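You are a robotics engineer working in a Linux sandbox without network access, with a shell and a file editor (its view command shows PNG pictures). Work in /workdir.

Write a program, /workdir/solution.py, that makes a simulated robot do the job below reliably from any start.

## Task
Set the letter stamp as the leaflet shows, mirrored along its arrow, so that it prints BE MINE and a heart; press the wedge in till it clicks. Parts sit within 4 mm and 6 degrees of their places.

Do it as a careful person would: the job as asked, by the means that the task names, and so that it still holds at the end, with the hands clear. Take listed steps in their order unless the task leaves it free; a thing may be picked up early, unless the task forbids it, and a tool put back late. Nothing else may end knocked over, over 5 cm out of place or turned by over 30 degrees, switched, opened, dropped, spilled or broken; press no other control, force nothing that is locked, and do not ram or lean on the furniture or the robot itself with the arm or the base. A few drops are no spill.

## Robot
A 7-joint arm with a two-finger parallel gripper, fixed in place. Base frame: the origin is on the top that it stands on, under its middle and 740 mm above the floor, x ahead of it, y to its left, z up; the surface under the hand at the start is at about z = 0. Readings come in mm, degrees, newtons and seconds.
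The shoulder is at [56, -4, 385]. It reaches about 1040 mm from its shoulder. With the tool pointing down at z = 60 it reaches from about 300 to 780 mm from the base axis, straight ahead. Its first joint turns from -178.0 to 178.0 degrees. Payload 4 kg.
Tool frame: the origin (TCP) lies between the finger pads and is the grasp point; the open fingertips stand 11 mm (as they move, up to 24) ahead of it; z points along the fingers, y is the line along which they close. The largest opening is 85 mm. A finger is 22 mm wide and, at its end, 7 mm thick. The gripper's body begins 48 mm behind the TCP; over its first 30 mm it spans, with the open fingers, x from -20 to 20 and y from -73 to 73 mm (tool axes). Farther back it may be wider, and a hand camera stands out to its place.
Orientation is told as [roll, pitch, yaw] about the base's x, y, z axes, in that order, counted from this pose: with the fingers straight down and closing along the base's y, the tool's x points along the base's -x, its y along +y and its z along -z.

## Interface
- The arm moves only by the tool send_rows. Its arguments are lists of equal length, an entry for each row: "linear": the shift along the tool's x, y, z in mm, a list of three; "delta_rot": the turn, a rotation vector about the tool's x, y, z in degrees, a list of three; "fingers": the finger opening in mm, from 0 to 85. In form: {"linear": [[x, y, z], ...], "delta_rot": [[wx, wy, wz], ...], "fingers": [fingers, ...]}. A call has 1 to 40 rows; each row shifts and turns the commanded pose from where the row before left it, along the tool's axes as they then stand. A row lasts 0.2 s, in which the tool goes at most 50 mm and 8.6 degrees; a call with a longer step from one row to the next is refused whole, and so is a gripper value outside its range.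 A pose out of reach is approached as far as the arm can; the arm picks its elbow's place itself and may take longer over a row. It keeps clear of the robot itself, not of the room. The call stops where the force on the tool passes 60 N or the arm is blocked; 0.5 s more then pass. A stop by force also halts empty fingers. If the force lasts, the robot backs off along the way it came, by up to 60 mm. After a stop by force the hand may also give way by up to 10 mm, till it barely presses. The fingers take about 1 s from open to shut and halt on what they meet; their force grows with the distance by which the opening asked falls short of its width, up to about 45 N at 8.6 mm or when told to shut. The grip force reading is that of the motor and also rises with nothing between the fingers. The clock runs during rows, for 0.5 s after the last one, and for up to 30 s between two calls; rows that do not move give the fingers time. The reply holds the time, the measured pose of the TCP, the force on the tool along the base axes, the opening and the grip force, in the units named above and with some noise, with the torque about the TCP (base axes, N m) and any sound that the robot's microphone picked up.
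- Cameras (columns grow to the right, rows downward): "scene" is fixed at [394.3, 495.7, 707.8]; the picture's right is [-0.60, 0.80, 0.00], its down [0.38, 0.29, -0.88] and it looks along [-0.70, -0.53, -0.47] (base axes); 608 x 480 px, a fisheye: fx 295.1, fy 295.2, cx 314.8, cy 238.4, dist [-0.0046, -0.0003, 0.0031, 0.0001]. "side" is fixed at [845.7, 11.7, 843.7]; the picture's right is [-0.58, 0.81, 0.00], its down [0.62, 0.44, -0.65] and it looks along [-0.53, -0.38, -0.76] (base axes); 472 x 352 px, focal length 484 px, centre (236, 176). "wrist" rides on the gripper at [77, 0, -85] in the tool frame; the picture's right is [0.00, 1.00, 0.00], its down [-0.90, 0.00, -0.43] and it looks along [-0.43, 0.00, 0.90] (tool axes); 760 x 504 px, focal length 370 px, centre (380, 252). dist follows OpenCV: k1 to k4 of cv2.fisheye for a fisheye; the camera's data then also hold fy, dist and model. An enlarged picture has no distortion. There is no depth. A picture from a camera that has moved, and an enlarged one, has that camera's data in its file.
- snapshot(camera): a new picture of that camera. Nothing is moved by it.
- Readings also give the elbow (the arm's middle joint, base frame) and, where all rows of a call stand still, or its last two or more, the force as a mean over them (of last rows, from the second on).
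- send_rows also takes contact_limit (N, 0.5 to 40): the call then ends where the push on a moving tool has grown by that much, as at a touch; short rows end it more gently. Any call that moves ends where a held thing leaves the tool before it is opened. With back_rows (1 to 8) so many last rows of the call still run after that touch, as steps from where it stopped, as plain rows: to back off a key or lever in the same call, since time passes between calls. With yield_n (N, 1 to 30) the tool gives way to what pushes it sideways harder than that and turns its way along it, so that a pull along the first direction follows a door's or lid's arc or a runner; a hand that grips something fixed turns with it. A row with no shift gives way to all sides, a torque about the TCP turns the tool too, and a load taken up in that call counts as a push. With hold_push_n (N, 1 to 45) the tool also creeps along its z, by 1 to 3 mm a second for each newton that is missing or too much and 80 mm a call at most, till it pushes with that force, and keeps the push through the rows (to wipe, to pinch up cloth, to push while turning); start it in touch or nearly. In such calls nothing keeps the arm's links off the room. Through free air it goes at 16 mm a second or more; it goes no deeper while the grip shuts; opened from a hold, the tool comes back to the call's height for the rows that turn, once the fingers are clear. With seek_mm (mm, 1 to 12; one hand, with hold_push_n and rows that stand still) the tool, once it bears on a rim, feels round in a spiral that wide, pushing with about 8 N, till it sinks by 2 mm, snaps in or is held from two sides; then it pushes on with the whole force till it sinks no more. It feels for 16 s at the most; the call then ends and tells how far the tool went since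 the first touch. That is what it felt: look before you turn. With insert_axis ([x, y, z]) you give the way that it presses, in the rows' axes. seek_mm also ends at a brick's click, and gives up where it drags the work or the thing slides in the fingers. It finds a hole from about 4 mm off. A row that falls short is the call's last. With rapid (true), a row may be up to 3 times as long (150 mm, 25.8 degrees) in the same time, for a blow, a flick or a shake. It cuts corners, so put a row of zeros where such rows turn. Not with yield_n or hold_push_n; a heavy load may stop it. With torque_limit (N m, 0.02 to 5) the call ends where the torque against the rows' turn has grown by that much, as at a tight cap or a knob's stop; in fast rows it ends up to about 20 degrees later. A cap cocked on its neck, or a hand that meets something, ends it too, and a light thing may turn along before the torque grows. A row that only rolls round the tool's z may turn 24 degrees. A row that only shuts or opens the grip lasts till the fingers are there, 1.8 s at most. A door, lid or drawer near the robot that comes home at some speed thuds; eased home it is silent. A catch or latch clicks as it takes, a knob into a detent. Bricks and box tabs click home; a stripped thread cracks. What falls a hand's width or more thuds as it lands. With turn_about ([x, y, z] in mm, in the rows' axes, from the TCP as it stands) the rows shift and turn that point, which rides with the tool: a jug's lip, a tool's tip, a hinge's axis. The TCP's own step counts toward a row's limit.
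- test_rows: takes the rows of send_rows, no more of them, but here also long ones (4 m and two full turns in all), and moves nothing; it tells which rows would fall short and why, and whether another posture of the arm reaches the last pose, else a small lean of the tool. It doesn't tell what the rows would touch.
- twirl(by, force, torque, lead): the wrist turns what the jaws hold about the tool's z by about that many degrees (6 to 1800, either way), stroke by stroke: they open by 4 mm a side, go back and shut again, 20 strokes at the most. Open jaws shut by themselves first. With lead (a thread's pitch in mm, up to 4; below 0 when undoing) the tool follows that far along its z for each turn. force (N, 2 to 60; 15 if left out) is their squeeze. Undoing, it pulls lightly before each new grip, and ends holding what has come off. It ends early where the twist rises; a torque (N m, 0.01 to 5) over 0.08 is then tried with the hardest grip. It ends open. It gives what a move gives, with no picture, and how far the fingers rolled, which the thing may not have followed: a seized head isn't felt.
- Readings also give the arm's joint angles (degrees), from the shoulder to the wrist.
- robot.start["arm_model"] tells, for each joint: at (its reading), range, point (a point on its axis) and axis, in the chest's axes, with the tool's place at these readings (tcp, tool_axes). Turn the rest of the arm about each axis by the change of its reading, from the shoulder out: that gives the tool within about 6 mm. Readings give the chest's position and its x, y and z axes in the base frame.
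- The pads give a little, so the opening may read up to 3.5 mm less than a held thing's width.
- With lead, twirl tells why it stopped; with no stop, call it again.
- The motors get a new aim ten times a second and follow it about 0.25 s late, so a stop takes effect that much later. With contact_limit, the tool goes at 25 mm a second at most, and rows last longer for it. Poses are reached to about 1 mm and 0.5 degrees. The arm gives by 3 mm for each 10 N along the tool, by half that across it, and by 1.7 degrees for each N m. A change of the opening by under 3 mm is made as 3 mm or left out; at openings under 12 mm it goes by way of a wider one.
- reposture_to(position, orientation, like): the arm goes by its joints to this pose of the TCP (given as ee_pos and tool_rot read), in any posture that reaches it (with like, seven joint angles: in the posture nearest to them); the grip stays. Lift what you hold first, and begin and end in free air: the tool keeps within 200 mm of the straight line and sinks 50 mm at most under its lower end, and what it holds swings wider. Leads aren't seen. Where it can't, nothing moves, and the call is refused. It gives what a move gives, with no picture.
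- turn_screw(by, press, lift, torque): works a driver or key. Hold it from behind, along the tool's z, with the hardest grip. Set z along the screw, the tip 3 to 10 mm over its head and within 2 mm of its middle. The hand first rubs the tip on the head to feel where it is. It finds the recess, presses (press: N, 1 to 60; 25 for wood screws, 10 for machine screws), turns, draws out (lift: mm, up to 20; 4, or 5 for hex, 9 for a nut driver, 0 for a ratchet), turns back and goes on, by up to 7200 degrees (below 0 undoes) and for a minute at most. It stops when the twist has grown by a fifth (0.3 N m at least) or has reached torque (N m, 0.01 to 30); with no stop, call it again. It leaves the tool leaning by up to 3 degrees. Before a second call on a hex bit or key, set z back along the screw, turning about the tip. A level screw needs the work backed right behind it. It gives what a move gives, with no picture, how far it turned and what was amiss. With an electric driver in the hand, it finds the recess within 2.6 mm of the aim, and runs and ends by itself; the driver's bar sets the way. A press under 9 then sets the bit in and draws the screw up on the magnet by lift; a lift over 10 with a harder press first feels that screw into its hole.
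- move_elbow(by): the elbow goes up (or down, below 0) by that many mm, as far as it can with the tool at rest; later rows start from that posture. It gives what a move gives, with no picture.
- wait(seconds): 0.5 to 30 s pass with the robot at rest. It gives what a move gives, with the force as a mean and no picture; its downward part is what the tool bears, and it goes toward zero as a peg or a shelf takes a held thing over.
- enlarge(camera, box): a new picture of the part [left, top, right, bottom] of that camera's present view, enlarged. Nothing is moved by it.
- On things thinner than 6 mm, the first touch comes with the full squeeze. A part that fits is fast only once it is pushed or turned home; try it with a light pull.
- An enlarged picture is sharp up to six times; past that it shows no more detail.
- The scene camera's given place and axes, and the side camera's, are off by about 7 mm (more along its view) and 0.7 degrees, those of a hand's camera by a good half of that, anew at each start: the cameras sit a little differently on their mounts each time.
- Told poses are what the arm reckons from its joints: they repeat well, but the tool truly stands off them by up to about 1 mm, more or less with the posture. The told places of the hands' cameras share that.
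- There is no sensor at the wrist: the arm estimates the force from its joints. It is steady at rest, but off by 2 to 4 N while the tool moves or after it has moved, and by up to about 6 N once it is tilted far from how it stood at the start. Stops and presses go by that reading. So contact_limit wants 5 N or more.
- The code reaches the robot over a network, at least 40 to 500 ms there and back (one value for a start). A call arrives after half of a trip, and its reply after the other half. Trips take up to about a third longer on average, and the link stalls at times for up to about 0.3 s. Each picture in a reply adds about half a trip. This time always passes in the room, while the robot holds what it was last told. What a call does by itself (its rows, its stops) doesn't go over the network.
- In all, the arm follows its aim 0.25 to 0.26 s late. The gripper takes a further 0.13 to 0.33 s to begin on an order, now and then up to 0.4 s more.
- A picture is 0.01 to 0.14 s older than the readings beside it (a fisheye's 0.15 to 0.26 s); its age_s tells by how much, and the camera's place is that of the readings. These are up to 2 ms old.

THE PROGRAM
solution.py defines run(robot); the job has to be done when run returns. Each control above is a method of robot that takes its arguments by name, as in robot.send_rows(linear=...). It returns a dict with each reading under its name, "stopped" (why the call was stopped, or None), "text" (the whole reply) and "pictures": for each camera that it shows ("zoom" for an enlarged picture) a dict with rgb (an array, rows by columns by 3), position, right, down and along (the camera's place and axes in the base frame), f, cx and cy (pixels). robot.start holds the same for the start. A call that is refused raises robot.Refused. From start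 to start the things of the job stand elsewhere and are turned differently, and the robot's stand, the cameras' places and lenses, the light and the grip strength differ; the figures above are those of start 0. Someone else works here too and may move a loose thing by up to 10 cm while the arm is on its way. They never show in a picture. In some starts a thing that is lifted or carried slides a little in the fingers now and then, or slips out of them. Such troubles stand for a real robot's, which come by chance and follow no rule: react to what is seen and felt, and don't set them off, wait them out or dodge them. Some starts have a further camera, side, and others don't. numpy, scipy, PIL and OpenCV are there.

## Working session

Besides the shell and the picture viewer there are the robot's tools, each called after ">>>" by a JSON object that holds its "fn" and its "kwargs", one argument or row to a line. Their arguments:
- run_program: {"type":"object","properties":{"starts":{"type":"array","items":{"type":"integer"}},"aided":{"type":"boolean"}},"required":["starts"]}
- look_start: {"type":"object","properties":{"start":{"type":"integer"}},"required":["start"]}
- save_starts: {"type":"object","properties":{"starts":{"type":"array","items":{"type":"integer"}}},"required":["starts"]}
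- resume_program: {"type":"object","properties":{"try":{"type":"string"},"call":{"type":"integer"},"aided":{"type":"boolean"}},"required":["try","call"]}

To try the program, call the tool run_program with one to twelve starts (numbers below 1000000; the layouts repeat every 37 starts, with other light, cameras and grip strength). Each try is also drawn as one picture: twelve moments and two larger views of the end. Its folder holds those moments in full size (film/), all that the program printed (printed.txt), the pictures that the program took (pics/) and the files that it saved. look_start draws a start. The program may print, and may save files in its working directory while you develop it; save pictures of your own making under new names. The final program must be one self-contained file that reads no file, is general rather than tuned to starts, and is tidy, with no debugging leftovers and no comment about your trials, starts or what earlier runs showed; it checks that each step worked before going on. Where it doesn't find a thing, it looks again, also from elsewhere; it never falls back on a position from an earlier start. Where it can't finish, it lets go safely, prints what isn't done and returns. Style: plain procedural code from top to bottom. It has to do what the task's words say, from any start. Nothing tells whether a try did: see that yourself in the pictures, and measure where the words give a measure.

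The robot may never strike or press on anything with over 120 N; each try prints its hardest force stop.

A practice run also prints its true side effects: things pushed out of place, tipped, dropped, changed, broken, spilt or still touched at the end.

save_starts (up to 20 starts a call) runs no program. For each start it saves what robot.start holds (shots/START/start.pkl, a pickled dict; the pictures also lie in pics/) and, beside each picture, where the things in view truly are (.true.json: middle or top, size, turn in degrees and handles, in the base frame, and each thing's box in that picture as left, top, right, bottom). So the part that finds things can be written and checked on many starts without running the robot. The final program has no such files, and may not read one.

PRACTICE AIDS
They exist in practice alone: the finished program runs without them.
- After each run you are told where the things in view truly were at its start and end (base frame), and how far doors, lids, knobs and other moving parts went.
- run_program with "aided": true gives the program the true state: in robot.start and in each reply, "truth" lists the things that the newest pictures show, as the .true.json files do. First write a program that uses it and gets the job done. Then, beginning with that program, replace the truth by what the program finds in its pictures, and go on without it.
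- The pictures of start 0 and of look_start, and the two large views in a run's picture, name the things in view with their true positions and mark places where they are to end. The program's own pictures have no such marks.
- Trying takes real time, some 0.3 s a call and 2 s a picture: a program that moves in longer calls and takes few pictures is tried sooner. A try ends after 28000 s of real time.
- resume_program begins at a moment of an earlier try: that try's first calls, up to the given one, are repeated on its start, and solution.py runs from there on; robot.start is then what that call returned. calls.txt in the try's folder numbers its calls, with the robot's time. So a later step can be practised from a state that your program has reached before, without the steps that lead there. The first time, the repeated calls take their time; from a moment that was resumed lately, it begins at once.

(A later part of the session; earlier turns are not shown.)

```bash
cd /workdir; cat src/a_things.py src/b_arm.py
```

```text
"""Sets the letter stamp to print BE MINE and a heart, then presses its wedge home.

Poses are 4 x 4 matrices, lengths are in mm and angles in degrees. The holder's frame lies on the
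table, with x against its arrow and y toward the leaflet. A part's frame has x across its letter,
y up its letter and z out of its face, so a part that is set has the holder's axes.
"""
import itertools

import cv2
import numpy as np
from numpy.linalg import inv, norm
from scipy.ndimage import gaussian_filter1d
from scipy.optimize import least_squares
from scipy.spatial.transform import Rotation

# ------------------------------------------------------------------------------------ the things

ORDER = ["B", "E", "spacer", "M", "I", "N", "E", "heart", "wedge"]
SIZES = {"B": (21, 30, 24), "E": (18, 30, 24), "M": (31, 30, 24), "I": (11, 30, 24),
         "N": (24, 30, 24), "heart": (28, 30, 24), "L": (16, 30, 24), "O": (26, 30, 24),
         "spacer": (14, 30, 20), "wedge": (12, 20, 22)}
RELIEF = 2
GLYPHS = {
    "B": [[(-6.8, 9.8), (-8.1, 7.4), (-8.1, 4.8), (-7.1, 2.8), (-5.1, 1.1), (-7.8, -0.6),
           (-8.9, -3.2), (-8.9, -5.9), (-7.8, -8.8), (-6.4, -10.3), (-3.4, -11.4), (9, -11.4),
           (9, -7.5), (6.8, -7.4), (6.8, 7.4), (9, 7.5), (9, 11.4), (-3.1, 11.4), (-4.9, 10.9)],
          [(-4.1, -3), (-2.7, -1.6), (2.3, -1.6), (2.3, -7.3), (-2.7, -7.3), (-4.3, -5.2)],
          [(-3.3, 6.4), (-1.6, 7.4), (2.3, 7.4), (2.3, 2.2), (-2, 2.2), (-3.6, 4.1)]],
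    "E": [[(7.3, 11.4), (-6.7, 11.4), (-6.9, 4.8), (-4.3, 4.6), (-3, 7.5), (1.6, 7.5), (1.6, 2.1),
           (-6, 2.1), (-6, -1.8), (1.6, -1.8), (1.6, -7.4), (-3.3, -7.4), (-4.3, -4.4),
           (-7.2, -4.6), (-6.7, -11.4), (7.3, -11.4), (7.3, -7.5), (5.6, -7.3), (5.6, 7.3),
           (7.3, 7.5)]],
    "M": [[(13.9, 11.4), (7.3, 11.4), (0, -2.6), (-7.3, 11.4), (-13.9, 11.4), (-13.9, 7.5),
           (-11.3, 7.2), (-11.3, -7.2), (-13.6, -7.6), (-13.6, -11.4), (-5, -11.4), (-5, -7.6),
           (-7, -7.2), (-7, 1.4), (-1.2, -9.5), (1.2, -9.5), (7, 1.4), (7, -7.2), (5, -7.6),
           (5, -11.4), (13.6, -11.4), (13.6, -7.6), (11.3, -7.2), (11.3, 7.2), (13.9, 7.5)]],
    "I": [[(4, 11.4), (-4, 11.4), (-4, 7.6), (-2, 7.3), (-2, -7.3), (-4, -7.6), (-4, -11.4),
           (4, -11.4), (4, -7.6), (2, -7.3), (2, 7.3), (4, 7.6)]],
    "N": [[(-10.3, 11.4), (-10.3, 7.6), (-8.3, 7.2), (-8.3, -11.4), (-5.9, -11.4), (4.4, 2.5),
           (4.4, -7.2), (1.9, -7.6), (1.9, -11.4), (9.9, -11.4), (9.9, -7.6), (7.9, -7.2),
           (7.9, 7.2), (10.2, 7.6), (10.2, 11.4), (5.3, 11.4), (-4.4, -1.7), (-4.4, 7.2),
           (-1.8, 7.6), (-1.8, 11.4)]],
    "heart": [[(0, 5.5), (-3.3, 8.9), (-6.5, 10.1), (-9, 9.5), (-11.4, 6.7), (-11.8, 3.7),
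               (-10.9, 0.7), (-8.6, -2.5), (0, -11.3), (8.6, -2.5), (10.9, 0.7), (11.8, 3.7),
               (11.4, 6.7), (9, 9.5), (6.5, 10.1), (3.3, 8.9)]],
    "L": [[(-1, 11.4), (-1, 7.6), (1.2, 7.2), (1.2, -7.3), (-3, -7.3), (-3.5, -3.2), (-6.4, -3.4),
           (-6, -11.4), (6.3, -11.4), (6.3, -7.6), (4.7, -7.2), (4.7, 7.2), (6.3, 7.6),
           (6.3, 11.4)]],
    "O": [[(11.5 * np.cos(a), 11.5 * np.sin(a)) for a in np.radians(range(0, 360, 20))],
          [(6.8 * np.cos(a), -7.4 * np.sin(a)) for a in np.radians(range(0, 360, 30))]],
}
BOARD_X, BOARD_Y, BOARD_TOP = 320, 140, 8
HOLDER_X, HOLDER_Y, HOLDER_TOP = 103.7, 33.2, 25
CHANNEL_X, CHANNEL_Y, CHANNEL_FLOOR = 89.8, 15.5, 14
ARROW = [(89.8, -27.2), (89.8, -22.9), (67.7, -22.9), (67.7, -19.8), (57.2, -25.1), (67.7, -30.3),
         (67.7, -27.2)]
LEAFLET_X, LEAFLET_LENGTH, LEAFLET_LEAN = 210, 297, 63
UP = np.array([0, 0, 1])
GREEN = (-0.23, 0.13)

UPPER_ARM, FOREARM, HAND = 420.8, 314.3, 309.5
LEAST_LIFT, LEAST_BEND = 8, 14
PAD = 11
CAMERA_PLACE, CAMERA_TILT, CAMERA_F, PICTURE = (77, 0, -85), 25.5, 369.9, (760, 504)


class Setback(Exception):
    """A step did not work; the job goes on from a fresh look."""


class OutOfSight(Setback):
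    """The camera cannot be brought to see a place."""


# -------------------------------------------------------------------------------------- geometry

def frame(rotation=np.eye(3), position=(0, 0, 0)):
    pose = np.eye(4)
    pose[:3, :3], pose[:3, 3] = rotation, position
    return pose


def shift(x=0, y=0, z=0):
    return frame(position=(x, y, z))


def turn(x=0, y=0, z=0):
    return frame(cv2.Rodrigues(np.radians([x, y, z], dtype=float))[0])


def turn_of(pose):
    return Rotation.from_matrix(pose[..., :3, :3]).as_rotvec(degrees=True)


def yaw_of(pose):
    return np.degrees(np.arctan2(pose[1, 0], pose[0, 0]))


def unit(vectors):
    return vectors / np.maximum(norm(vectors, axis=-1, keepdims=True), 1e-9)


def carry(pose, points):
    return np.asarray(points, float) @ pose[:3, :3].T + pose[:3, 3]


def nudged(poses, steps):
    """The poses, shifted and turned about their own origins along the base's axes."""
    result = poses.copy()
    result[..., :3, 3] += steps[..., :3]
    turns = Rotation.from_rotvec(steps[..., 3:], degrees=True).as_matrix()
    result[..., :3, :3] = turns @ poses[..., :3, :3]
    return result


def apart(first, second):
    """The distance and the angle between two poses."""
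    between = inv(first) @ second
    cosine = np.clip((np.trace(between) - 2) / 2, -1, 1)
    return norm(between[:3, 3]), np.degrees(np.arccos(cosine))


def squared(pose, direction):
    """The pose, turned about its origin till its nearest axis lies along the direction."""
    cosines = direction @ pose[:3, :3]
    nearest = np.abs(cosines).argmax()
    across = np.cross(pose[:3, nearest] * np.sign(cosines[nearest]), direction)
    return nudged(pose, np.r_[0, 0, 0, unit(across) * np.degrees(np.arcsin(norm(across)))])


def box(pose, xs, ys, zs):
    """A box, as its middle's pose and its half sizes, from its extents in the given frame."""
    extents = np.array([xs, ys, zs], float)
    return pose @ shift(*extents.mean(1)), np.ptp(extents, axis=1) / 2


def stacked(boxes):
    return np.array([pose for pose, _ in boxes]), np.array([half for _, half in boxes])


def clearance(poses, riding, standing):
    """The least gap, up to 30, between boxes that ride on any of the poses and standing boxes."""
    own, own_half = stacked(riding)
    own = (np.array(poses)[:, None] @ own).reshape(-1, 4, 4)
    own_half = np.tile(own_half, (len(poses), 1))
    other, other_half = stacked(standing)
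    offsets = own[:, None, :3, 3] - other[:, :3, 3]
    outside = np.abs(np.einsum("bji,abj->abi", other[:, :3, :3], offsets)) - other_half
    i, j = np.nonzero(norm(np.maximum(outside, 0), axis=2) < norm(own_half, axis=1)[:, None] + 30)
    first, second = own[i, :3, :3], other[j, :3, :3]
    sides = [first.transpose(0, 2, 1), second.transpose(0, 2, 1)]
    crossed = unit(np.cross(sides[0][:, :, None], sides[1][:, None])).reshape(-1, 9, 3)
    axes = np.concatenate(sides + [crossed], axis=1)
    gaps = (np.abs(axes @ offsets[i, j, :, None]) - np.abs(axes @ first) @ own_half[i, :, None]
            - np.abs(axes @ second) @ other_half[j, :, None])
    return gaps.max(axis=1).min(initial=30)


def hidden(eye, points, boxes):
    """Tells for each point whether one of the boxes lies between the eye and it."""
    result = np.zeros(len(points), bool)
    for pose, half in boxes:
        start = (eye - pose[:3, 3]) @ pose[:3, :3]
        rays = pose[:3, :3].T @ (points - eye).T + 1e-9
        near, far = (-half - start)[:, None] / rays, (half - start)[:, None] / rays
        enters, leaves = np.minimum(near, far).max(0), np.maximum(near, far).min(0)
        result |= (enters < leaves) & (enters < 1) & (leaves > 0)
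    return result


# ---------------------------------------------------------------------------------------- models

def sample_edges(edges, step, hollow=()):
    """Points along edges that are given by their two ends and the normals of their two faces.

    An edge shows where one of its faces does, and a hollow edge only where both do.
    """
    samples = []
    for index, (start, end, faces) in enumerate([*edges, *hollow]):
        span = np.subtract(end, start)
        count = max(1, round(norm(span) / step))
        for share in (np.arange(count) + 0.5) / count:
            samples.append((start + span * (0.05 + 0.9 * share), unit(span), faces,
                            1 if index < len(edges) else 2))
    return dict(zip(("points", "directions", "normals", "needed"), map(np.array, zip(*samples))))


def outline(corners, z):
    """The edges of a level figure."""
    return [((*corners[i - 1], z), (*corner, z), [(0, 0, 1)] * 2)
            for i, corner in enumerate(corners)]


def solid(levels):
    """The faces and edges of a solid whose sections are rectangles (z, half x, half y)."""
    rings = [[(x, -y, z), (x, y, z), (-x, y, z), (-x, -y, z)] for z, x, y in levels]
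    faces = [rings[0][::-1], rings[-1]]
    for low, high in zip(rings, rings[1:]):
        faces += [[low[i - 1], low[i], high[i], high[i - 1]] for i in range(4)]
    shared = {}
    for face in faces:
        normal = unit(np.cross(np.subtract(face[1], face[0]), np.subtract(face[2], face[1])))
        for i in range(4):
            shared.setdefault(tuple(sorted([face[i - 1], face[i]])), []).append(normal)
    edges = [(*ends, normals) for ends, normals in shared.items()]
    return np.array(faces, float), edges


def holder_model():
    bevel = 0.5
    levels = [(z, HOLDER_X, HOLDER_Y) for z in (BOARD_TOP + bevel, HOLDER_TOP - bevel)]
    edges = solid(levels)[1] + outline(ARROW, HOLDER_TOP)
    for side in (-1, 1):
        clip = [(-CHANNEL_X, 10.6), (-78.9, 10.6), (-78.9, 15.3), (-CHANNEL_X, 15.3)]
        edges += outline([(x, side * y) for x, y in clip], HOLDER_TOP - bevel)
    return sample_edges(edges, 2.5)


HOLDER_EDGES = holder_model()


# --------------------------------------------------------------------------------------- the arm

DOWN = turn(y=180)
HOME = shift(480, 0, 310) @ turn(y=-20) @ turn(z=180) @ DOWN
CAMERA = shift(*CAMERA_PLACE) @ turn(y=-CAMERA_TILT) @ turn(z=90)


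def tip_of(opening):
    """How far the fingertips stand ahead of the TCP."""
    return np.sqrt(57.5 ** 2 - (37 - (85 - np.clip(opening, 0, 85)) / 2) ** 2) - 33


def hand_boxes(opening, narrowest=None, pose=np.eye(4)):
    """The boxes of the hand, with the room that its fingers need to shut to the narrowest."""
    half, tip = opening / 2, tip_of(opening)
    inner = half if narrowest is None else narrowest / 2
    end = max(tip, tip_of(2 * inner))
    boxes = [box(pose, (-20, 20), (-64 - opening / 9, 64 + opening / 9), (-100, -45)),
             box(pose, (-56, 97), (-17, 17), (-120, -88)),
             box(pose, (35, 80), (-47, 47), (-165, -138)),
             box(pose, (-45, 45), (-45, 45), (-HAND - 45, -100))]
    for side in (-1, 1):
        for x, y, z in [(PAD, (inner, half + 7.5), (tip - 38, end)),
                        (PAD, (half + 4, half + 14), (tip - 38, tip - 5)),
                        (16, (half + 2, half + 32), (tip - 62, tip - 36)),
                        (20, (10, half + 10), (-60, tip - 45))]:
            boxes.append(box(pose, (-x, x), side * np.array(y), z))
    return boxes


def part_box(kind, pose, margin=0):
    return pose, np.array(SIZES[kind]) / 2 + margin


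def holder_boxes(pose, margin=0):
    x, y, z = HOLDER_X + margin, HOLDER_Y + margin, (0, HOLDER_TOP + margin)
    boxes = [box(pose, (-x, x), (-y, y), (0, CHANNEL_FLOOR))]
    for side in (-1, 1):
        boxes.append(box(pose, (-x, x), (side * CHANNEL_Y, side * y), z))
        boxes.append(box(pose, (side * CHANNEL_X, side * x), (-y, y), z))
    return boxes


def tall_boxes(job):
    """The robot's own stand and, once they are found, the leaflet and the wall behind it."""
    base = np.eye(4)
    boxes = [box(base, (-100, 148), (-155, 235), (0, 108)),
             box(base, (0, 120), (-60, 60), (0, 450)),
             box(base, (-90, -20), (137, 207), (0, 1200))]
    if "leaflet" in job:
        sheet = job["leaflet"] @ turn(x=LEAFLET_LEAN)
        width = job["leaflet_width"]
        boxes.append(box(sheet, (-width, width), (-5, LEAFLET_LENGTH + 7), (-60, 4)))
        boxes.append(box(job["leaflet"], (-width, width), (60, 160), (0, 120)))
        boxes.append(box(job["leaflet"], (-900, 900), (170, 400), (0, 1200)))
    return boxes


def board_box(job, margin=0, bottom=0):
    x, y = BOARD_X + margin, BOARD_Y + margin
    return box(job["board"], (-x, x), (-y, y), (bottom, BOARD_TOP))


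def room_boxes(job, without=None):
    """Everything that the hand has to keep off; till the holder is found, all that is low."""
    level = 0 if "holder" in job else 270
    boxes = tall_boxes(job) + [box(np.eye(4), (-2000, 2000), (-2000, 2000), (-100, level))]
    if "holder" in job:
        boxes += [board_box(job)] + holder_boxes(job["holder"])
    return boxes + [part_box(part["kind"], part["pose"], 1)
                    for part in job["parts"] if part is not without]


def joints_for(job, pose):
    """The joint angles for a pose of the tool, with the elbow up; None if it is out of reach."""
    wrist = pose[:3, 3] - HAND * pose[:3, 2] - job["shoulder"]
    span, out = norm(wrist), norm(wrist[:2])
    if not 265 < span < 721 or out < 130:
        return None
    elbow = np.arccos((span ** 2 - UPPER_ARM ** 2 - FOREARM ** 2) / (2 * UPPER_ARM * FOREARM))
    lift = np.arctan2(out, wrist[2]) - np.arctan2(FOREARM * np.sin(elbow),
                                                  UPPER_ARM + FOREARM * np.cos(elbow))
    swing, lift, elbow = np.degrees([np.arctan2(wrist[1], wrist[0]), lift, elbow])
    hand = turn(y=-lift - elbow) @ turn(z=-swing) @ pose
    twist, bend, roll = np.degrees([np.arctan2(-hand[1, 2], hand[0, 2]),
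                                    np.arccos(np.clip(hand[2, 2], -1, 1)),
                                    np.arctan2(hand[2, 1], hand[2, 0])])
    if bend < LEAST_BEND and abs(hand[1, 2]) < 0.15:
        twist, bend, roll = np.degrees([0, np.arcsin(hand[0, 2]), np.arctan2(hand[1, 0], -hand[1, 1])])
    elif not LEAST_BEND < bend < 110 or abs(twist) > 125:
        return None
    return np.array([swing, lift, 0, elbow, twist, bend, roll])


def bent(job, pose):
    """Tells whether the wrist is bent enough at this pose to turn the tool freely."""
    joints = joints_for(job, pose)
    return joints is not None and joints[5] > LEAST_BEND


def reachable(job, poses):
    """Tells whether the arm reaches the poses with ease, and none is like one that has failed."""
    for pose in poses:
        joints = joints_for(job, pose)
        if joints is None or joints[1] < LEAST_LIFT or abs(joints[6]) > 160:
            return False
        if any(np.less(apart(pose, other), (60, 25)).all() for other in job["barred"]):
            return False
    return True


def whim(job):
    """Chance that is mixed into choices after setbacks, so that a new try is not the same."""
    return job["random"].normal() * 0.5 * min(job["setbacks"], 3)


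def take_reading(job, reply):
    job["clicked"] |= any(sound in str(reply.get("heard")) for sound in ("snap", "click"))
    rotation = Rotation.from_euler("xyz", reply["tool_rot"], degrees=True).as_matrix()
    job["reply"], job["tool"] = reply, frame(rotation @ DOWN[:3, :3], reply["ee_pos"])


def send(job, poses, step=40, rest=2, **options):
    """Leads the commanded pose through the poses; returns why it stopped short, or None."""
    rows, aim = [], job["aim"]
    for pose in poses:
        distance, angle = apart(aim, pose)
        count = int(max(distance / step, angle / 8)) + 1
        stride, twist = (pose[:3, 3] - aim[:3, 3]) / count, turn_of(inv(aim) @ pose) / count
        for _ in range(count):
            along = stride @ aim[:3, :3]
            aim = aim @ shift(*along) @ turn(*twist)
            rows.append((along.tolist(), twist.tolist(), aim))
    rows += [([0, 0, 0], [0, 0, 0], aim)] * rest
    for first in range(0, len(rows), 40):
        linear, twists, aims = zip(*rows[first:first + 40])
        reply = job["robot"].send_rows(linear=list(linear), delta_rot=list(twists),
                                       fingers=[job["fingers"]] * len(linear), **options)
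        take_reading(job, reply)
        distance, angle = apart(aims[-1], job["tool"])
        job["aim"] = aims[-1] if distance < 1.5 and angle < 1 and not reply["stopped"] else job["tool"]
        check_hold(job)
        if reply["stopped"] or distance > 12 or angle > 5:
            job["stuck"] = not reply["stopped"]
            return reply["stopped"] or "the arm fell short of its aim"
    return None


def check_hold(job):
    """Notices a part that has left the fingers."""
    part = job["held"]
    if part and job["reply"]["opening"] < part["width"] - 6:
        job["held"], job["barred"] = None, []
        job["doubts"].append(carry(job["tool"], part["in_hand"][:3, 3]) * (1, 1, 0))
        raise Setback(f"the {part['kind']} slipped out of the fingers")


def glide(job, poses, **options):
    """Like send, where nothing should be met."""
    stopped = send(job, poses, **options)
    if stopped:
        raise Setback(stopped)


def set_fingers(job, opening):
    if opening != job["fingers"]:
        job["fingers"] = opening
        send(job, [], rest=1)
        send(job, [], rest=2)


def trim(job, goal):
    """Takes out what is left between the tool's measured pose and the goal."""
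    for _ in range(2):
        distance, angle = apart(job["tool"], goal)
        if distance > 0.3 or angle > 0.25:
            send(job, [job["aim"] @ inv(job["tool"]) @ goal])


def curve(start, goal, long_way, bulge, power):
    """Poses from start to goal that bulge out of the straight line and turn early or late."""
    between = goal[:3, :3] @ start[:3, :3].T
    spin = np.degrees(np.arctan2(between[1, 0] - between[0, 1], between[0, 0] + between[1, 1]))
    spin -= np.copysign(360, spin) * long_way
    lean = turn_of(inv(start) @ turn(z=-spin) @ goal)
    stride = goal[:3, 3] - start[:3, 3]
    count = int(max((norm(stride) + 2 * norm(bulge)) / 30, (abs(spin) + norm(lean)) / 7)) + 1
    poses = []
    for share in np.arange(1, count + 1) / count:
        pose = turn(z=spin * share ** power) @ start @ turn(*lean * share ** power)
        pose[:3, 3] = start[:3, 3] + stride * share + bulge * np.sin(np.pi * share)
        poses.append(pose)
    return poses


def followable(job, roll, poses):
    """Tells whether the arm can go through the poses without a joint's end or a flip."""
    if not all(bent(job, pose) for pose in poses):
        return False
    joints = np.array([joints_for(job, pose) for pose in poses])
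    rolls = np.abs(np.unwrap([roll, *joints[:, 6]], period=360))[1:]
    return (rolls[-1] < 180 and rolls.max() <= max(168, rolls[0] + 10)
            and joints[:, 1].min() > min(LEAST_LIFT, joints[0, 1] - 3))


def way_up(job, pose):
    """Poses from this one straight up, till the wrist is well bent."""
    poses = [pose]
    while len(poses) < 10 and not bent(job, shift(z=-8) @ poses[-1]):
        poses.append(shift(z=20) @ poses[-1])
    return poses if bent(job, poses[-1]) else [pose]


def route(job, goal):
    """A clear way from the present pose to the goal, or None."""
    rise, descent, room = way_up(job, job["aim"]), way_up(job, goal)[::-1], room_boxes(job)
    start, end = rise[-1], descent[0]
    riding = hand_boxes(job["reply"]["opening"])
    if job["held"]:
        riding.append(part_box(job["held"]["kind"], job["held"]["in_hand"]))
    wanted = min(10, clearance([job["aim"], goal], riding, room) - 0.5)
    joints = job["reply"]["joint angles"]
    roll = joints[6] + joints[4] * (not bent(job, job["aim"]))
    for attempt in range(240):
        bulge = job["random"].normal(size=3) * min(attempt // 2 * 4, 130)
        bulge[2] = min(abs(bulge[2]), max(0, 330 - max(start[2, 3], end[2, 3])))
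        power = 1 if attempt < 20 else job["random"].uniform(0.6, 2.5)
        middle = curve(start, end, attempt % 2, bulge, power)
        poses = rise[1:] + middle + descent[1:]
        if followable(job, roll, middle) and clearance(poses, riding, room) > wanted:
            return poses
    return None


def raise_elbow(job):
    """Brings the elbow back up, for it wanders sideways as the tool turns."""
    if abs(job["reply"]["joint angles"][2]) > 12 and bent(job, job["aim"]):
        take_reading(job, job["robot"].move_elbow(by=300))
        job["aim"] = job["tool"]
        check_hold(job)


def travel(job, goal):
    """Takes the tool to a pose through free air; if that fails, the pose is barred for a while."""
    job["barred"].append(goal)
    job["stuck"], poses = True, route(job, goal)
    if poses is None:
        raise Setback("there is no clear way for the hand")
    job["stuck"] = False
    turning = max(i for i, pose in enumerate(poses, 1) if bent(job, pose))
    for first in range(0, turning, 11):
        glide(job, poses[first:min(first + 11, turning)], rest=0)
        raise_elbow(job)
    glide(job, poses[turning:])
    job["barred"].pop()


def mend_posture(job):
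    """Brings the arm back to its usual posture, high over the table, if it is stuck or twisted."""
    _, lift, swivel, _, twist, _, _ = job["reply"]["joint angles"]
    flipped = bent(job, job["aim"]) and abs(twist - joints_for(job, job["aim"])[4]) > 110
    if not (job["stuck"] or flipped or lift < 0 or abs(swivel) > 65):
        return
    swing = bearing(job, job.get("board", job["aim"])[:3, 3])
    home = shift(*job["shoulder"][:2]) @ turn(z=swing) @ HOME
    send(job, [shift(z=max(0, 220 - job["aim"][2, 3])) @ job["aim"]], step=20)
    send(job, [frame(job["aim"][:3, :3], home[:3, 3])], step=20)
    angles = Rotation.from_matrix((home @ DOWN)[:3, :3]).as_euler("xyz", degrees=True)
    job["stuck"] = False
    take_reading(job, job["robot"].reposture_to(position=home[:3, 3].tolist(),
                                                orientation=angles.tolist(),
                                                like=joints_for(job, home).tolist()))
    job["aim"] = job["tool"]
    check_hold(job)
```

```bash
cd /workdir; cat src/c_see.py
```

```text
# -------------------------------------------------------------------------------------- pictures

def make_view(job, picture):
    told = job["tool"] @ CAMERA
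    logs = np.log(cv2.GaussianBlur(picture["rgb"].astype(np.float32), (0, 0), 0.8) + 8)
    hand = hand_boxes(job["reply"]["opening"], pose=job["tool"])
    if job["held"]:
        hand.append(part_box(job["held"]["kind"], job["tool"] @ job["held"]["in_hand"], 2))
    return {"told": told, "eye": told @ job["mount"], "f": picture["f"],
            "centre": np.array([picture["cx"], picture["cy"]]) - 0.5,
            "logs": logs + job["balance"],
            "hand": [(pose, half + 1.5) for pose, half in hand[:1] + hand[4:]]}


def snapshot(job):
    return make_view(job, job["robot"].snapshot(camera="wrist")["pictures"]["wrist"])


def close_up(job, point, radius):
    """An enlarged picture of what lies within the radius round a point."""
    ray = carry(inv(job["tool"] @ CAMERA @ job["mount"]), point)
    size = np.array(PICTURE)
    half = size / 2 * np.clip(2 * CAMERA_F * radius / ray[2] / size[1], 0.17, 1)
    middle = np.clip(size / 2 + CAMERA_F * ray[:2] / ray[2], half, size - half)
    corners = [int(round(value)) for value in (*(middle - half), *(middle + half))]
    return make_view(job, job["robot"].enlarge(camera="wrist", box=corners)["pictures"]["zoom"])


def project(view, points):
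    rays = (points - view["eye"][:3, 3]) @ view["eye"][:3, :3]
    return rays[..., :2] / np.maximum(rays[..., 2:], 1) * view["f"] + view["centre"]


def ground_points(view, pixels, z):
    """Where the rays through the pixels come down to the height z."""
    rays = np.insert((pixels - view["centre"]) / view["f"], 2, 1, axis=-1) @ view["eye"][:3, :3].T
    eye = view["eye"][:3, 3]
    return eye + rays * (z - eye[2]) / np.minimum(rays[..., 2:], -0.05)


def silhouette(view, boxes):
    """A map of the picture that tells where one of the boxes is seen."""
    pixels = np.dstack(np.meshgrid(*(np.arange(0, size, 4) for size in PICTURE))) + 1.5
    points = ground_points(view, pixels, 0).reshape(-1, 3)
    covered = hidden(view["eye"][:3, 3], points, boxes).reshape(pixels.shape[:2])
    return cv2.resize(np.float32(covered), PICTURE) > 0.5


def sample(view, layer, points):
    """What a map of the picture holds at rows of points; 0 outside the picture."""
    return cv2.remap(layer, project(view, points).astype(np.float32), None, cv2.INTER_LINEAR)


def hues(view):
    """The logarithms of red over green and of green over blue."""
    logs = cv2.GaussianBlur(view["logs"], (0, 0), 1)
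    return logs[..., 0] - logs[..., 1], logs[..., 1] - logs[..., 2]


def greenness(view):
    return np.clip((-0.1 - hues(view)[0]) / 0.04, -1, 1)


def find_edges(edges, view, pose, reach):
    """For the model's visible edge points: the way across, how far the edge is, how clear it is."""
    eye = view["eye"][:3, 3]
    points = carry(pose, edges["points"])
    rays = unit(points - eye)
    facing = np.einsum("nij,nj->ni", edges["normals"], rays @ pose[:3, :3]) < -0.12
    seen = facing.sum(1) >= edges["needed"]
    seen &= (np.abs(project(view, points) - np.array(PICTURE) / 2) < np.array(PICTURE) / 2 - 4).all(1)
    seen[seen] = ~hidden(eye, points[seen], view["hand"] + view.get("screens", []))
    points, along = points[seen], edges["directions"][seen] @ pose[:3, :3].T
    across = unit(np.cross(rays[seen], along))
    if not len(points):
        return points, across, np.zeros(0), np.zeros(0)
    pitch = max(norm(pose[:3, 3] - eye) / view["f"], reach / 12)
    offsets = np.arange(-int(reach / pitch) - 4, int(reach / pitch) + 5) * pitch
    middles = project(view, points)
    sideways, lengthways = (project(view, points + way) - middles for way in (across, along))
    pixels = (middles[:, None, None] + sideways[:, None, None] * offsets[:, None, None]
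              + lengthways[:, None, None] * np.linspace(-0.7, 0.7, 5)[:, None])
    profiles = cv2.remap(view["logs"], pixels.reshape(len(points), -1, 2).astype(np.float32), None,
                         cv2.INTER_LINEAR, borderMode=cv2.BORDER_REPLICATE)
    profiles = profiles.reshape(len(points), -1, 5, 3).mean(2)
    slopes = 2.5 * norm(gaussian_filter1d(profiles, 1, axis=1, order=1, mode="nearest"), axis=2)
    peaks = (slopes[:, 1:-1] >= slopes[:, :-2]) & (slopes[:, 1:-1] >= slopes[:, 2:])
    merit = peaks * np.minimum(slopes[:, 1:-1], 0.25) * np.exp(-(offsets[1:-1] / reach) ** 2)
    best = merit.argmax(1) + 1
    before, peak, after = (slopes[np.arange(len(points)), best + i] for i in (-1, 0, 1))
    fraction = np.clip(0.5 * (before - after) / np.minimum(before - 2 * peak + after, -1e-9), -1, 1)
    return points, across, offsets[best] + pitch * fraction, np.clip((peak - 0.03) / 0.1, 0, 1)


def align(edges, views, pose, reaches, freedom):
    """Draws a pose onto the edges in the views, within the freedom of its shifts and turns.

    Each view may be off by a little, and by more along its ray, where only the model's size tells.
    Returns the pose and the share of its edges that were found.
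    """
    size = np.ptp(edges["points"], axis=0).max()
    rays = [(pose[:3, 3] - view["eye"][:3, 3]) * 0.6 / size for view in views]
    slacks = [np.column_stack([0.3 * np.eye(3), ray]) for ray in rays]
    stiffness = np.r_[freedom, np.ones(4 * len(views))] ** -2.0
    state = np.zeros(len(stiffness))
    for reach in reaches:
        blocks, gaps, weights = [], [], []
        for i, (view, slack) in enumerate(zip(views, slacks)):
            own = slice(6 + 4 * i, 10 + 4 * i)
            seen = nudged(pose, state[:6] + np.r_[slack @ state[own], 0, 0, 0])
            points, across, gap, weight = find_edges(edges, view, seen, reach)
            block = np.zeros((len(points), len(state)))
            block[:, :3], block[:, own] = across, across @ slack
            block[:, 3:6] = np.radians(np.cross(points - seen[:3, 3], across))
            blocks.append(block)
            gaps.append(gap)
            weights.append(weight)
        slopes, gaps, weights = np.vstack(blocks), np.concatenate(gaps), np.concatenate(weights)
        step = np.zeros(len(state))
        for width in (0.6, 0.6, 0.4, 0.3, 0.3):
            trust = weights / (1 + ((gaps - slopes @ step) / (reach * width)) ** 2) ** 2
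            weighted = slopes.T * trust / (0.5 * reach) ** 2
            step = np.linalg.solve(weighted @ slopes + np.diag(stiffness),
                                   weighted @ gaps - stiffness * state)
        state += step
    found = weights * np.exp(-((gaps - slopes @ step) / (0.5 * reach)) ** 2)
    return nudged(pose, state[:6]), found.sum() / max(len(found), 20)


def viewpoint(point, distance, rotation, ahead, aside):
    """The tool's pose from which the camera sees the point at these angles from the fingers."""
    ray = rotation[:3, :3] @ unit(np.append(np.tan(np.radians([-ahead, aside])), 1))
    return frame(rotation[:3, :3], point - distance * ray - rotation[:3, :3] @ CAMERA_PLACE), ray


def bearing(job, point):
    offset = point[:2] - job["shoulder"][:2]
    return np.degrees(np.arctan2(offset[1], offset[0]))


def patch(pose, half_x, half_y):
    return carry(pose, list(itertools.product((-half_x, 0, half_x), (-half_y, 0, half_y), [0])))


def in_view(job, tool, points):
    """Tells for each point whether the camera sees it above the fingers, with the tool so."""
    rays = carry(inv(tool @ CAMERA @ job["mount"]), points)
    return (np.abs(rays[:, 0]) < 0.95 * rays[:, 2]) & (np.abs(rays[:, 1] + 0.23 * rays[:, 2]) < 0.41 * rays[:, 2])


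def face(job, point, distance, earlier=(), slant=30, side=None, area=None):
    """Takes the camera to where it sees the point, slanted by about that much from the vertical.

    As far as it can, it looks from another direction than the earlier views did, from the given
    side, and so that the points of the area are in view too.
    """
    mend_posture(job)
    others = [unit(point - view["eye"][:3, 3]) for view in earlier]
    options = []
    for lean, spin in itertools.product((0, -20, 20, -40, -60), range(40, 321, 20)):
        rotation = turn(z=bearing(job, point)) @ turn(y=lean) @ turn(z=spin) @ DOWN
        effort = abs(lean) / 20 + apart(job["aim"], rotation)[1] / 50
        for ahead, aside in itertools.product((5, 16, 27), (-28, -14, 0, 14, 28)):
            pose, ray = viewpoint(point, distance, rotation, ahead, aside)
            spread = min([np.degrees(np.arccos(min(ray @ other, 1))) for other in others] + [55])
            cost = (effort + norm(pose[:3, 3] - job["aim"][:3, 3]) / 200 - spread / 4
                    + abs(np.degrees(np.arccos(-ray[2])) - slant) / 6)
            if side is not None:
                cost += 30 * max(ray @ side, -0.8)
            if area is not None:
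                cost -= 3 * in_view(job, pose, area).sum()
            options.append((cost + 2 * whim(job), pose))
    hand, room = hand_boxes(job["reply"]["opening"]), room_boxes(job)
    poses = (pose for _, pose in sorted(options, key=lambda option: option[0])
             if 70 < pose[2, 3] < 340 and reachable(job, [pose])
             and clearance([pose], hand, room) > 15
             and not hidden((pose @ CAMERA)[:3, 3], point[None], tall_boxes(job))[0])
    for pose in itertools.islice(poses, 10):
        if route(job, pose):
            travel(job, pose)
            return
        job["stuck"] = True
    raise OutOfSight("there is no place to look from")


# --------------------------------------------------------------------- the holder and the leaflet

def level_grid(pose, reach, cell, z):
    steps = np.arange(-reach, reach + 1, cell)
    xs, ys = np.meshgrid(steps, steps)
    return carry(pose, np.dstack([xs, ys, np.full(xs.shape, z)]))


def best_rectangle(evidence, grid, half_x, half_y):
    """The pose of the rectangle that holds the most evidence, and the mean evidence within it."""
    middle = len(grid) // 2
    cells = int(np.hypot(half_x, half_y) / norm(grid[0, 1] - grid[0, 0])) + 1
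    window = grid[middle - cells:middle + cells + 1, middle - cells:middle + cells + 1]
    best = (-1, None)
    for yaw in range(0, 180, 3):
        local = np.abs(carry(turn(z=-yaw), window - grid[middle, middle]))
        kernel = np.float32((local[..., 0] < half_x) & (local[..., 1] < half_y))
        means = cv2.filter2D(evidence, -1, kernel / kernel.sum(), borderType=cv2.BORDER_CONSTANT)
        if means.max() > best[0]:
            best = means.max(), shift(*grid.reshape(-1, 3)[means.argmax(), :2]) @ turn(z=yaw)
    return best[1], best[0]


def balance_colours(job, view):
    """Sets the camera's gains so that the board has its own green."""
    red, yellow = hues(view)
    green = (red < -0.09) & (view["logs"][..., 1] > 4) & ~silhouette(view, view["hand"])
    if green.mean() > 0.03:
        gains = np.float32([GREEN[0] - np.median(red[green]), 0, np.median(yellow[green]) - GREEN[1]])
        job["balance"] = job["balance"] + gains
        view["logs"] += gains


def find_board(job):
    """Finds the green board from high up, and returns a view of all of it."""
    raise_elbow(job)
    send(job, [shift(z=max(0, 320 - job["aim"][2, 3])) @ job["aim"]])
    grid = level_grid(np.eye(4), 1300, 10, BOARD_TOP)
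    evidence = np.zeros(grid.shape[:2], np.float32)
    for look in range(12):
        view = snapshot(job)
        balance_colours(job, view)
        evidence = 0.8 * evidence + sample(view, greenness(view) * ~silhouette(view, view["hand"]), grid)
        board, share = best_rectangle(np.clip(evidence, -1, 1), grid, BOARD_X, BOARD_Y)
        if look and share > 0.55 and in_view(job, job["tool"], patch(board, 130, 80)).all():
            job["board"] = board
            return view
        if share > 0.05:
            face(job, board[:3, 3], 415, slant=12, area=patch(board, 260, 120))
        else:
            turned = [nudged(job["aim"], np.array([0, 0, 0, 0, 0, spin])) for spin in (85, 150)]
            travel(job, turned[0] if reachable(job, turned[:1]) else turned[1])
    raise Setback("the green board is not to be seen")


def find_holder(job, view):
    """Finds the holder on the board, and which way round it lies."""
    grid = level_grid(job["board"], 360, 3, HOLDER_TOP - 5)
    local = np.abs(carry(inv(job["board"]), grid))
    on_board = (local[..., 0] < BOARD_X - 10) & (local[..., 1] < BOARD_Y - 10)
    evidence = np.where(on_board, -sample(view, greenness(view) * ~silhouette(view, view["hand"]), grid), -0.5)
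    rough, share = best_rectangle(np.float32(evidence), grid, HOLDER_X, HOLDER_Y)
    if share < 0.6:
        raise Setback("the holder is not to be seen")
    rough = align(HOLDER_EDGES, [view], rough, (8, 6, 4, 3, 2), (10, 10, 5, 0.5, 0.5, 10))[0]
    brightness = []
    for pose in (rough, rough @ turn(z=180)):
        shaft = carry(pose, [[(x, ARROW[4][1], HOLDER_TOP) for x in range(64, 88, 2)]])
        brightness.append(sample(view, view["logs"], shaft).mean())
    if abs(brightness[0] - brightness[1]) < 0.15:
        raise Setback("the holder's arrow is not to be seen")
    job["holder"] = shift(*rough[:2, 3]) @ turn(z=yaw_of(rough) + 180 * np.argmax(brightness))
    if job["holder"][:3, 0] @ job["board"][:3, 0] < 0:
        job["board"] = job["board"] @ turn(z=180)
    if "leaflet" not in job:
        job["leaflet"], job["leaflet_width"] = job["board"] @ shift(y=BOARD_Y), 500


def fit_holder(view, guess):
    """The holder's pose as one view shows it, and the share of its edges that were found."""
    best = (guess, 0)
    offsets = itertools.product((0, -10, 10, -20, 20), (0, -8, 8, -16, 16), (0, -8, 8))
    for offset in sorted(offsets, key=norm):
        level = (10, 10, 10, 0.01, 0.01, 3)
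        pose = align(HOLDER_EDGES, [view], guess @ shift(*offset), (8, 6, 4, 3, 2), level)[0]
        fit = align(HOLDER_EDGES, [view], pose, (2, 1.5, 1, 0.8), (3, 3, 3, 1, 1, 1))
        best = max(best, fit, key=lambda entry: entry[1])
        if best[1] > 0.85:
            break
    return best


def solve_mount(holder, sightings):
    """The camera's mount and the holder's pose that agree best with the sightings."""
    def poses_of(values):
        return (shift(*values[:3]) @ turn(*values[3:6]),
                holder @ shift(*values[6:9]) @ turn(z=values[9]))

    def misfit(values):
        mount, pose = poses_of(values)
        errors = [values[:3] / 4, values[3:6] / 0.4, [pose[2, 3] / 0.3]]
        for told, relative in sightings:
            top = shift(z=HOLDER_TOP)
            between = inv(pose @ top) @ told @ mount @ relative @ top
            errors += [between[:3, 3] / 0.3, turn_of(between) / (0.4, 0.2, 0.1)]
        return np.concatenate(errors)

    result = least_squares(misfit, np.zeros(10), loss="cauchy", f_scale=3)
    if np.percentile(np.abs(result.fun), 80) > 2.5:
        raise Setback("the views of the holder do not agree")
    return poses_of(result.x)


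def calibrate(job):
    """Finds how the camera sits on its mount, by looking at the holder from all round."""
    middle = carry(job["holder"], (0, 0, HOLDER_TOP))
    stations = [(45, 0), (112, -22), (112, 22), (180, 0), (248, -22), (248, 22), (315, 0)]
    if job["reply"]["joint angles"][6] > 0:
        stations.reverse()
    sightings = []
    for spin, aside in stations:
        pose = viewpoint(middle, 215, turn(z=bearing(job, middle) + spin) @ DOWN, 17, aside)[0]
        if not reachable(job, [pose]) or not route(job, pose):
            continue
        travel(job, pose)
        view = close_up(job, middle, 100)
        seen, found = fit_holder(view, job["holder"])
        if found > 0.72:
            sightings.append((view["told"], inv(view["eye"]) @ seen))
    if len(sightings) < 4:
        raise Setback("the holder was not seen from enough sides")
    job["mount"], job["holder"] = solve_mount(job["holder"], sightings)


def align_outline(corners, views, layers, pose, reaches):
    """Draws a level pose onto the borders in the views' maps."""
    edges = sample_edges([(start, end, [(0, 0, 1)] * 2) for start, end in zip(corners, corners[1:])], 8)
    views = [dict(view, logs=cv2.merge([0.1 * layer] * 3)) for view, layer in zip(views, layers)]
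    return align(edges, views, pose, reaches, (20, 20, 0.01, 0.01, 0.01, 5))[0]


def measure_board(job, views):
    rim = [(x * BOARD_X, y * BOARD_Y, BOARD_TOP)
           for x, y in ((-1, -1), (1, -1), (1, 1), (-1, 1), (-1, -1))]
    greens = [greenness(view) for view in views]
    job["board"] = align_outline(rim, views, greens, job["board"], (20, 12, 6, 3))


def find_leaflet(job, views):
    """Finds the foot of the leaflet, where its white margin meets the table."""
    lean = turn(x=LEAFLET_LEAN)
    foot = np.linspace(-LEAFLET_X + 5, LEAFLET_X - 5, 24)
    paper = [(x, 6, 0) for x in foot]
    table = [(x, -6, 0) for x in foot]
    for side, height in itertools.product((-1, 1), np.linspace(8, 70, 8)):
        paper.append((side * (LEAFLET_X - 6), height, 0))
        table.append((side * (LEAFLET_X + 6), height, 0))
    points = carry(lean, paper + table)
    signs = np.repeat([1, -1], len(paper)) / len(paper)
    shifts = np.array(list(itertools.product(range(-260, 261, 4), range(120, 261, 3), [0])))
    whites = [np.clip((0.2 - np.abs(hues(view)).sum(0)) / 0.1, -1, 1) for view in views]
    layers = [white * ~silhouette(view, view["hand"]) for view, white in zip(views, whites)]
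    best = (0.5, None)
    for yaw in range(-12, 13):
        placed = carry(job["board"], carry(turn(z=yaw), points) + shifts[:, None])
        seen = sum(sample(view, layer, placed) for view, layer in zip(views, layers))
        scores = np.clip(seen / 2, -1, 1) @ signs
        if scores.max() > best[0]:
            best = scores.max(), job["board"] @ shift(*shifts[scores.argmax()]) @ turn(z=yaw)
    if best[1] is None:
        raise Setback("the leaflet is not to be seen")
    rim = carry(lean, [(x * LEAFLET_X, y, 0) for x, y in ((-1, 80), (-1, 1), (1, 1), (1, 80))])
    job["leaflet"] = align_outline(rim, views, whites, best[1], (8, 5, 3))
    job["leaflet_width"] = LEAFLET_X + 2


def overview(job):
    """Views of the whole board and of what lies round it."""
    views = []
    for x, y in ((-260, 120), (0, 120), (260, 120), (260, -110), (0, -110), (-260, -110)):
        middle = job["board"] @ shift(x, y)
        face(job, middle[:3, 3], 390, slant=15, area=patch(middle, 170, 115))
        views.append(snapshot(job))
    return views


def find_bearings(job):
    """Finds the board, the holder and the leaflet, and how the camera sits."""
    for name in ("holder", "leaflet"):
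        job.pop(name, None)
    find_holder(job, find_board(job))
    views = overview(job)
    find_leaflet(job, views)
    calibrate(job)
    for view in views:
        view["eye"] = view["told"] @ job["mount"]
    measure_board(job, views)
    find_leaflet(job, views)
    return views
```

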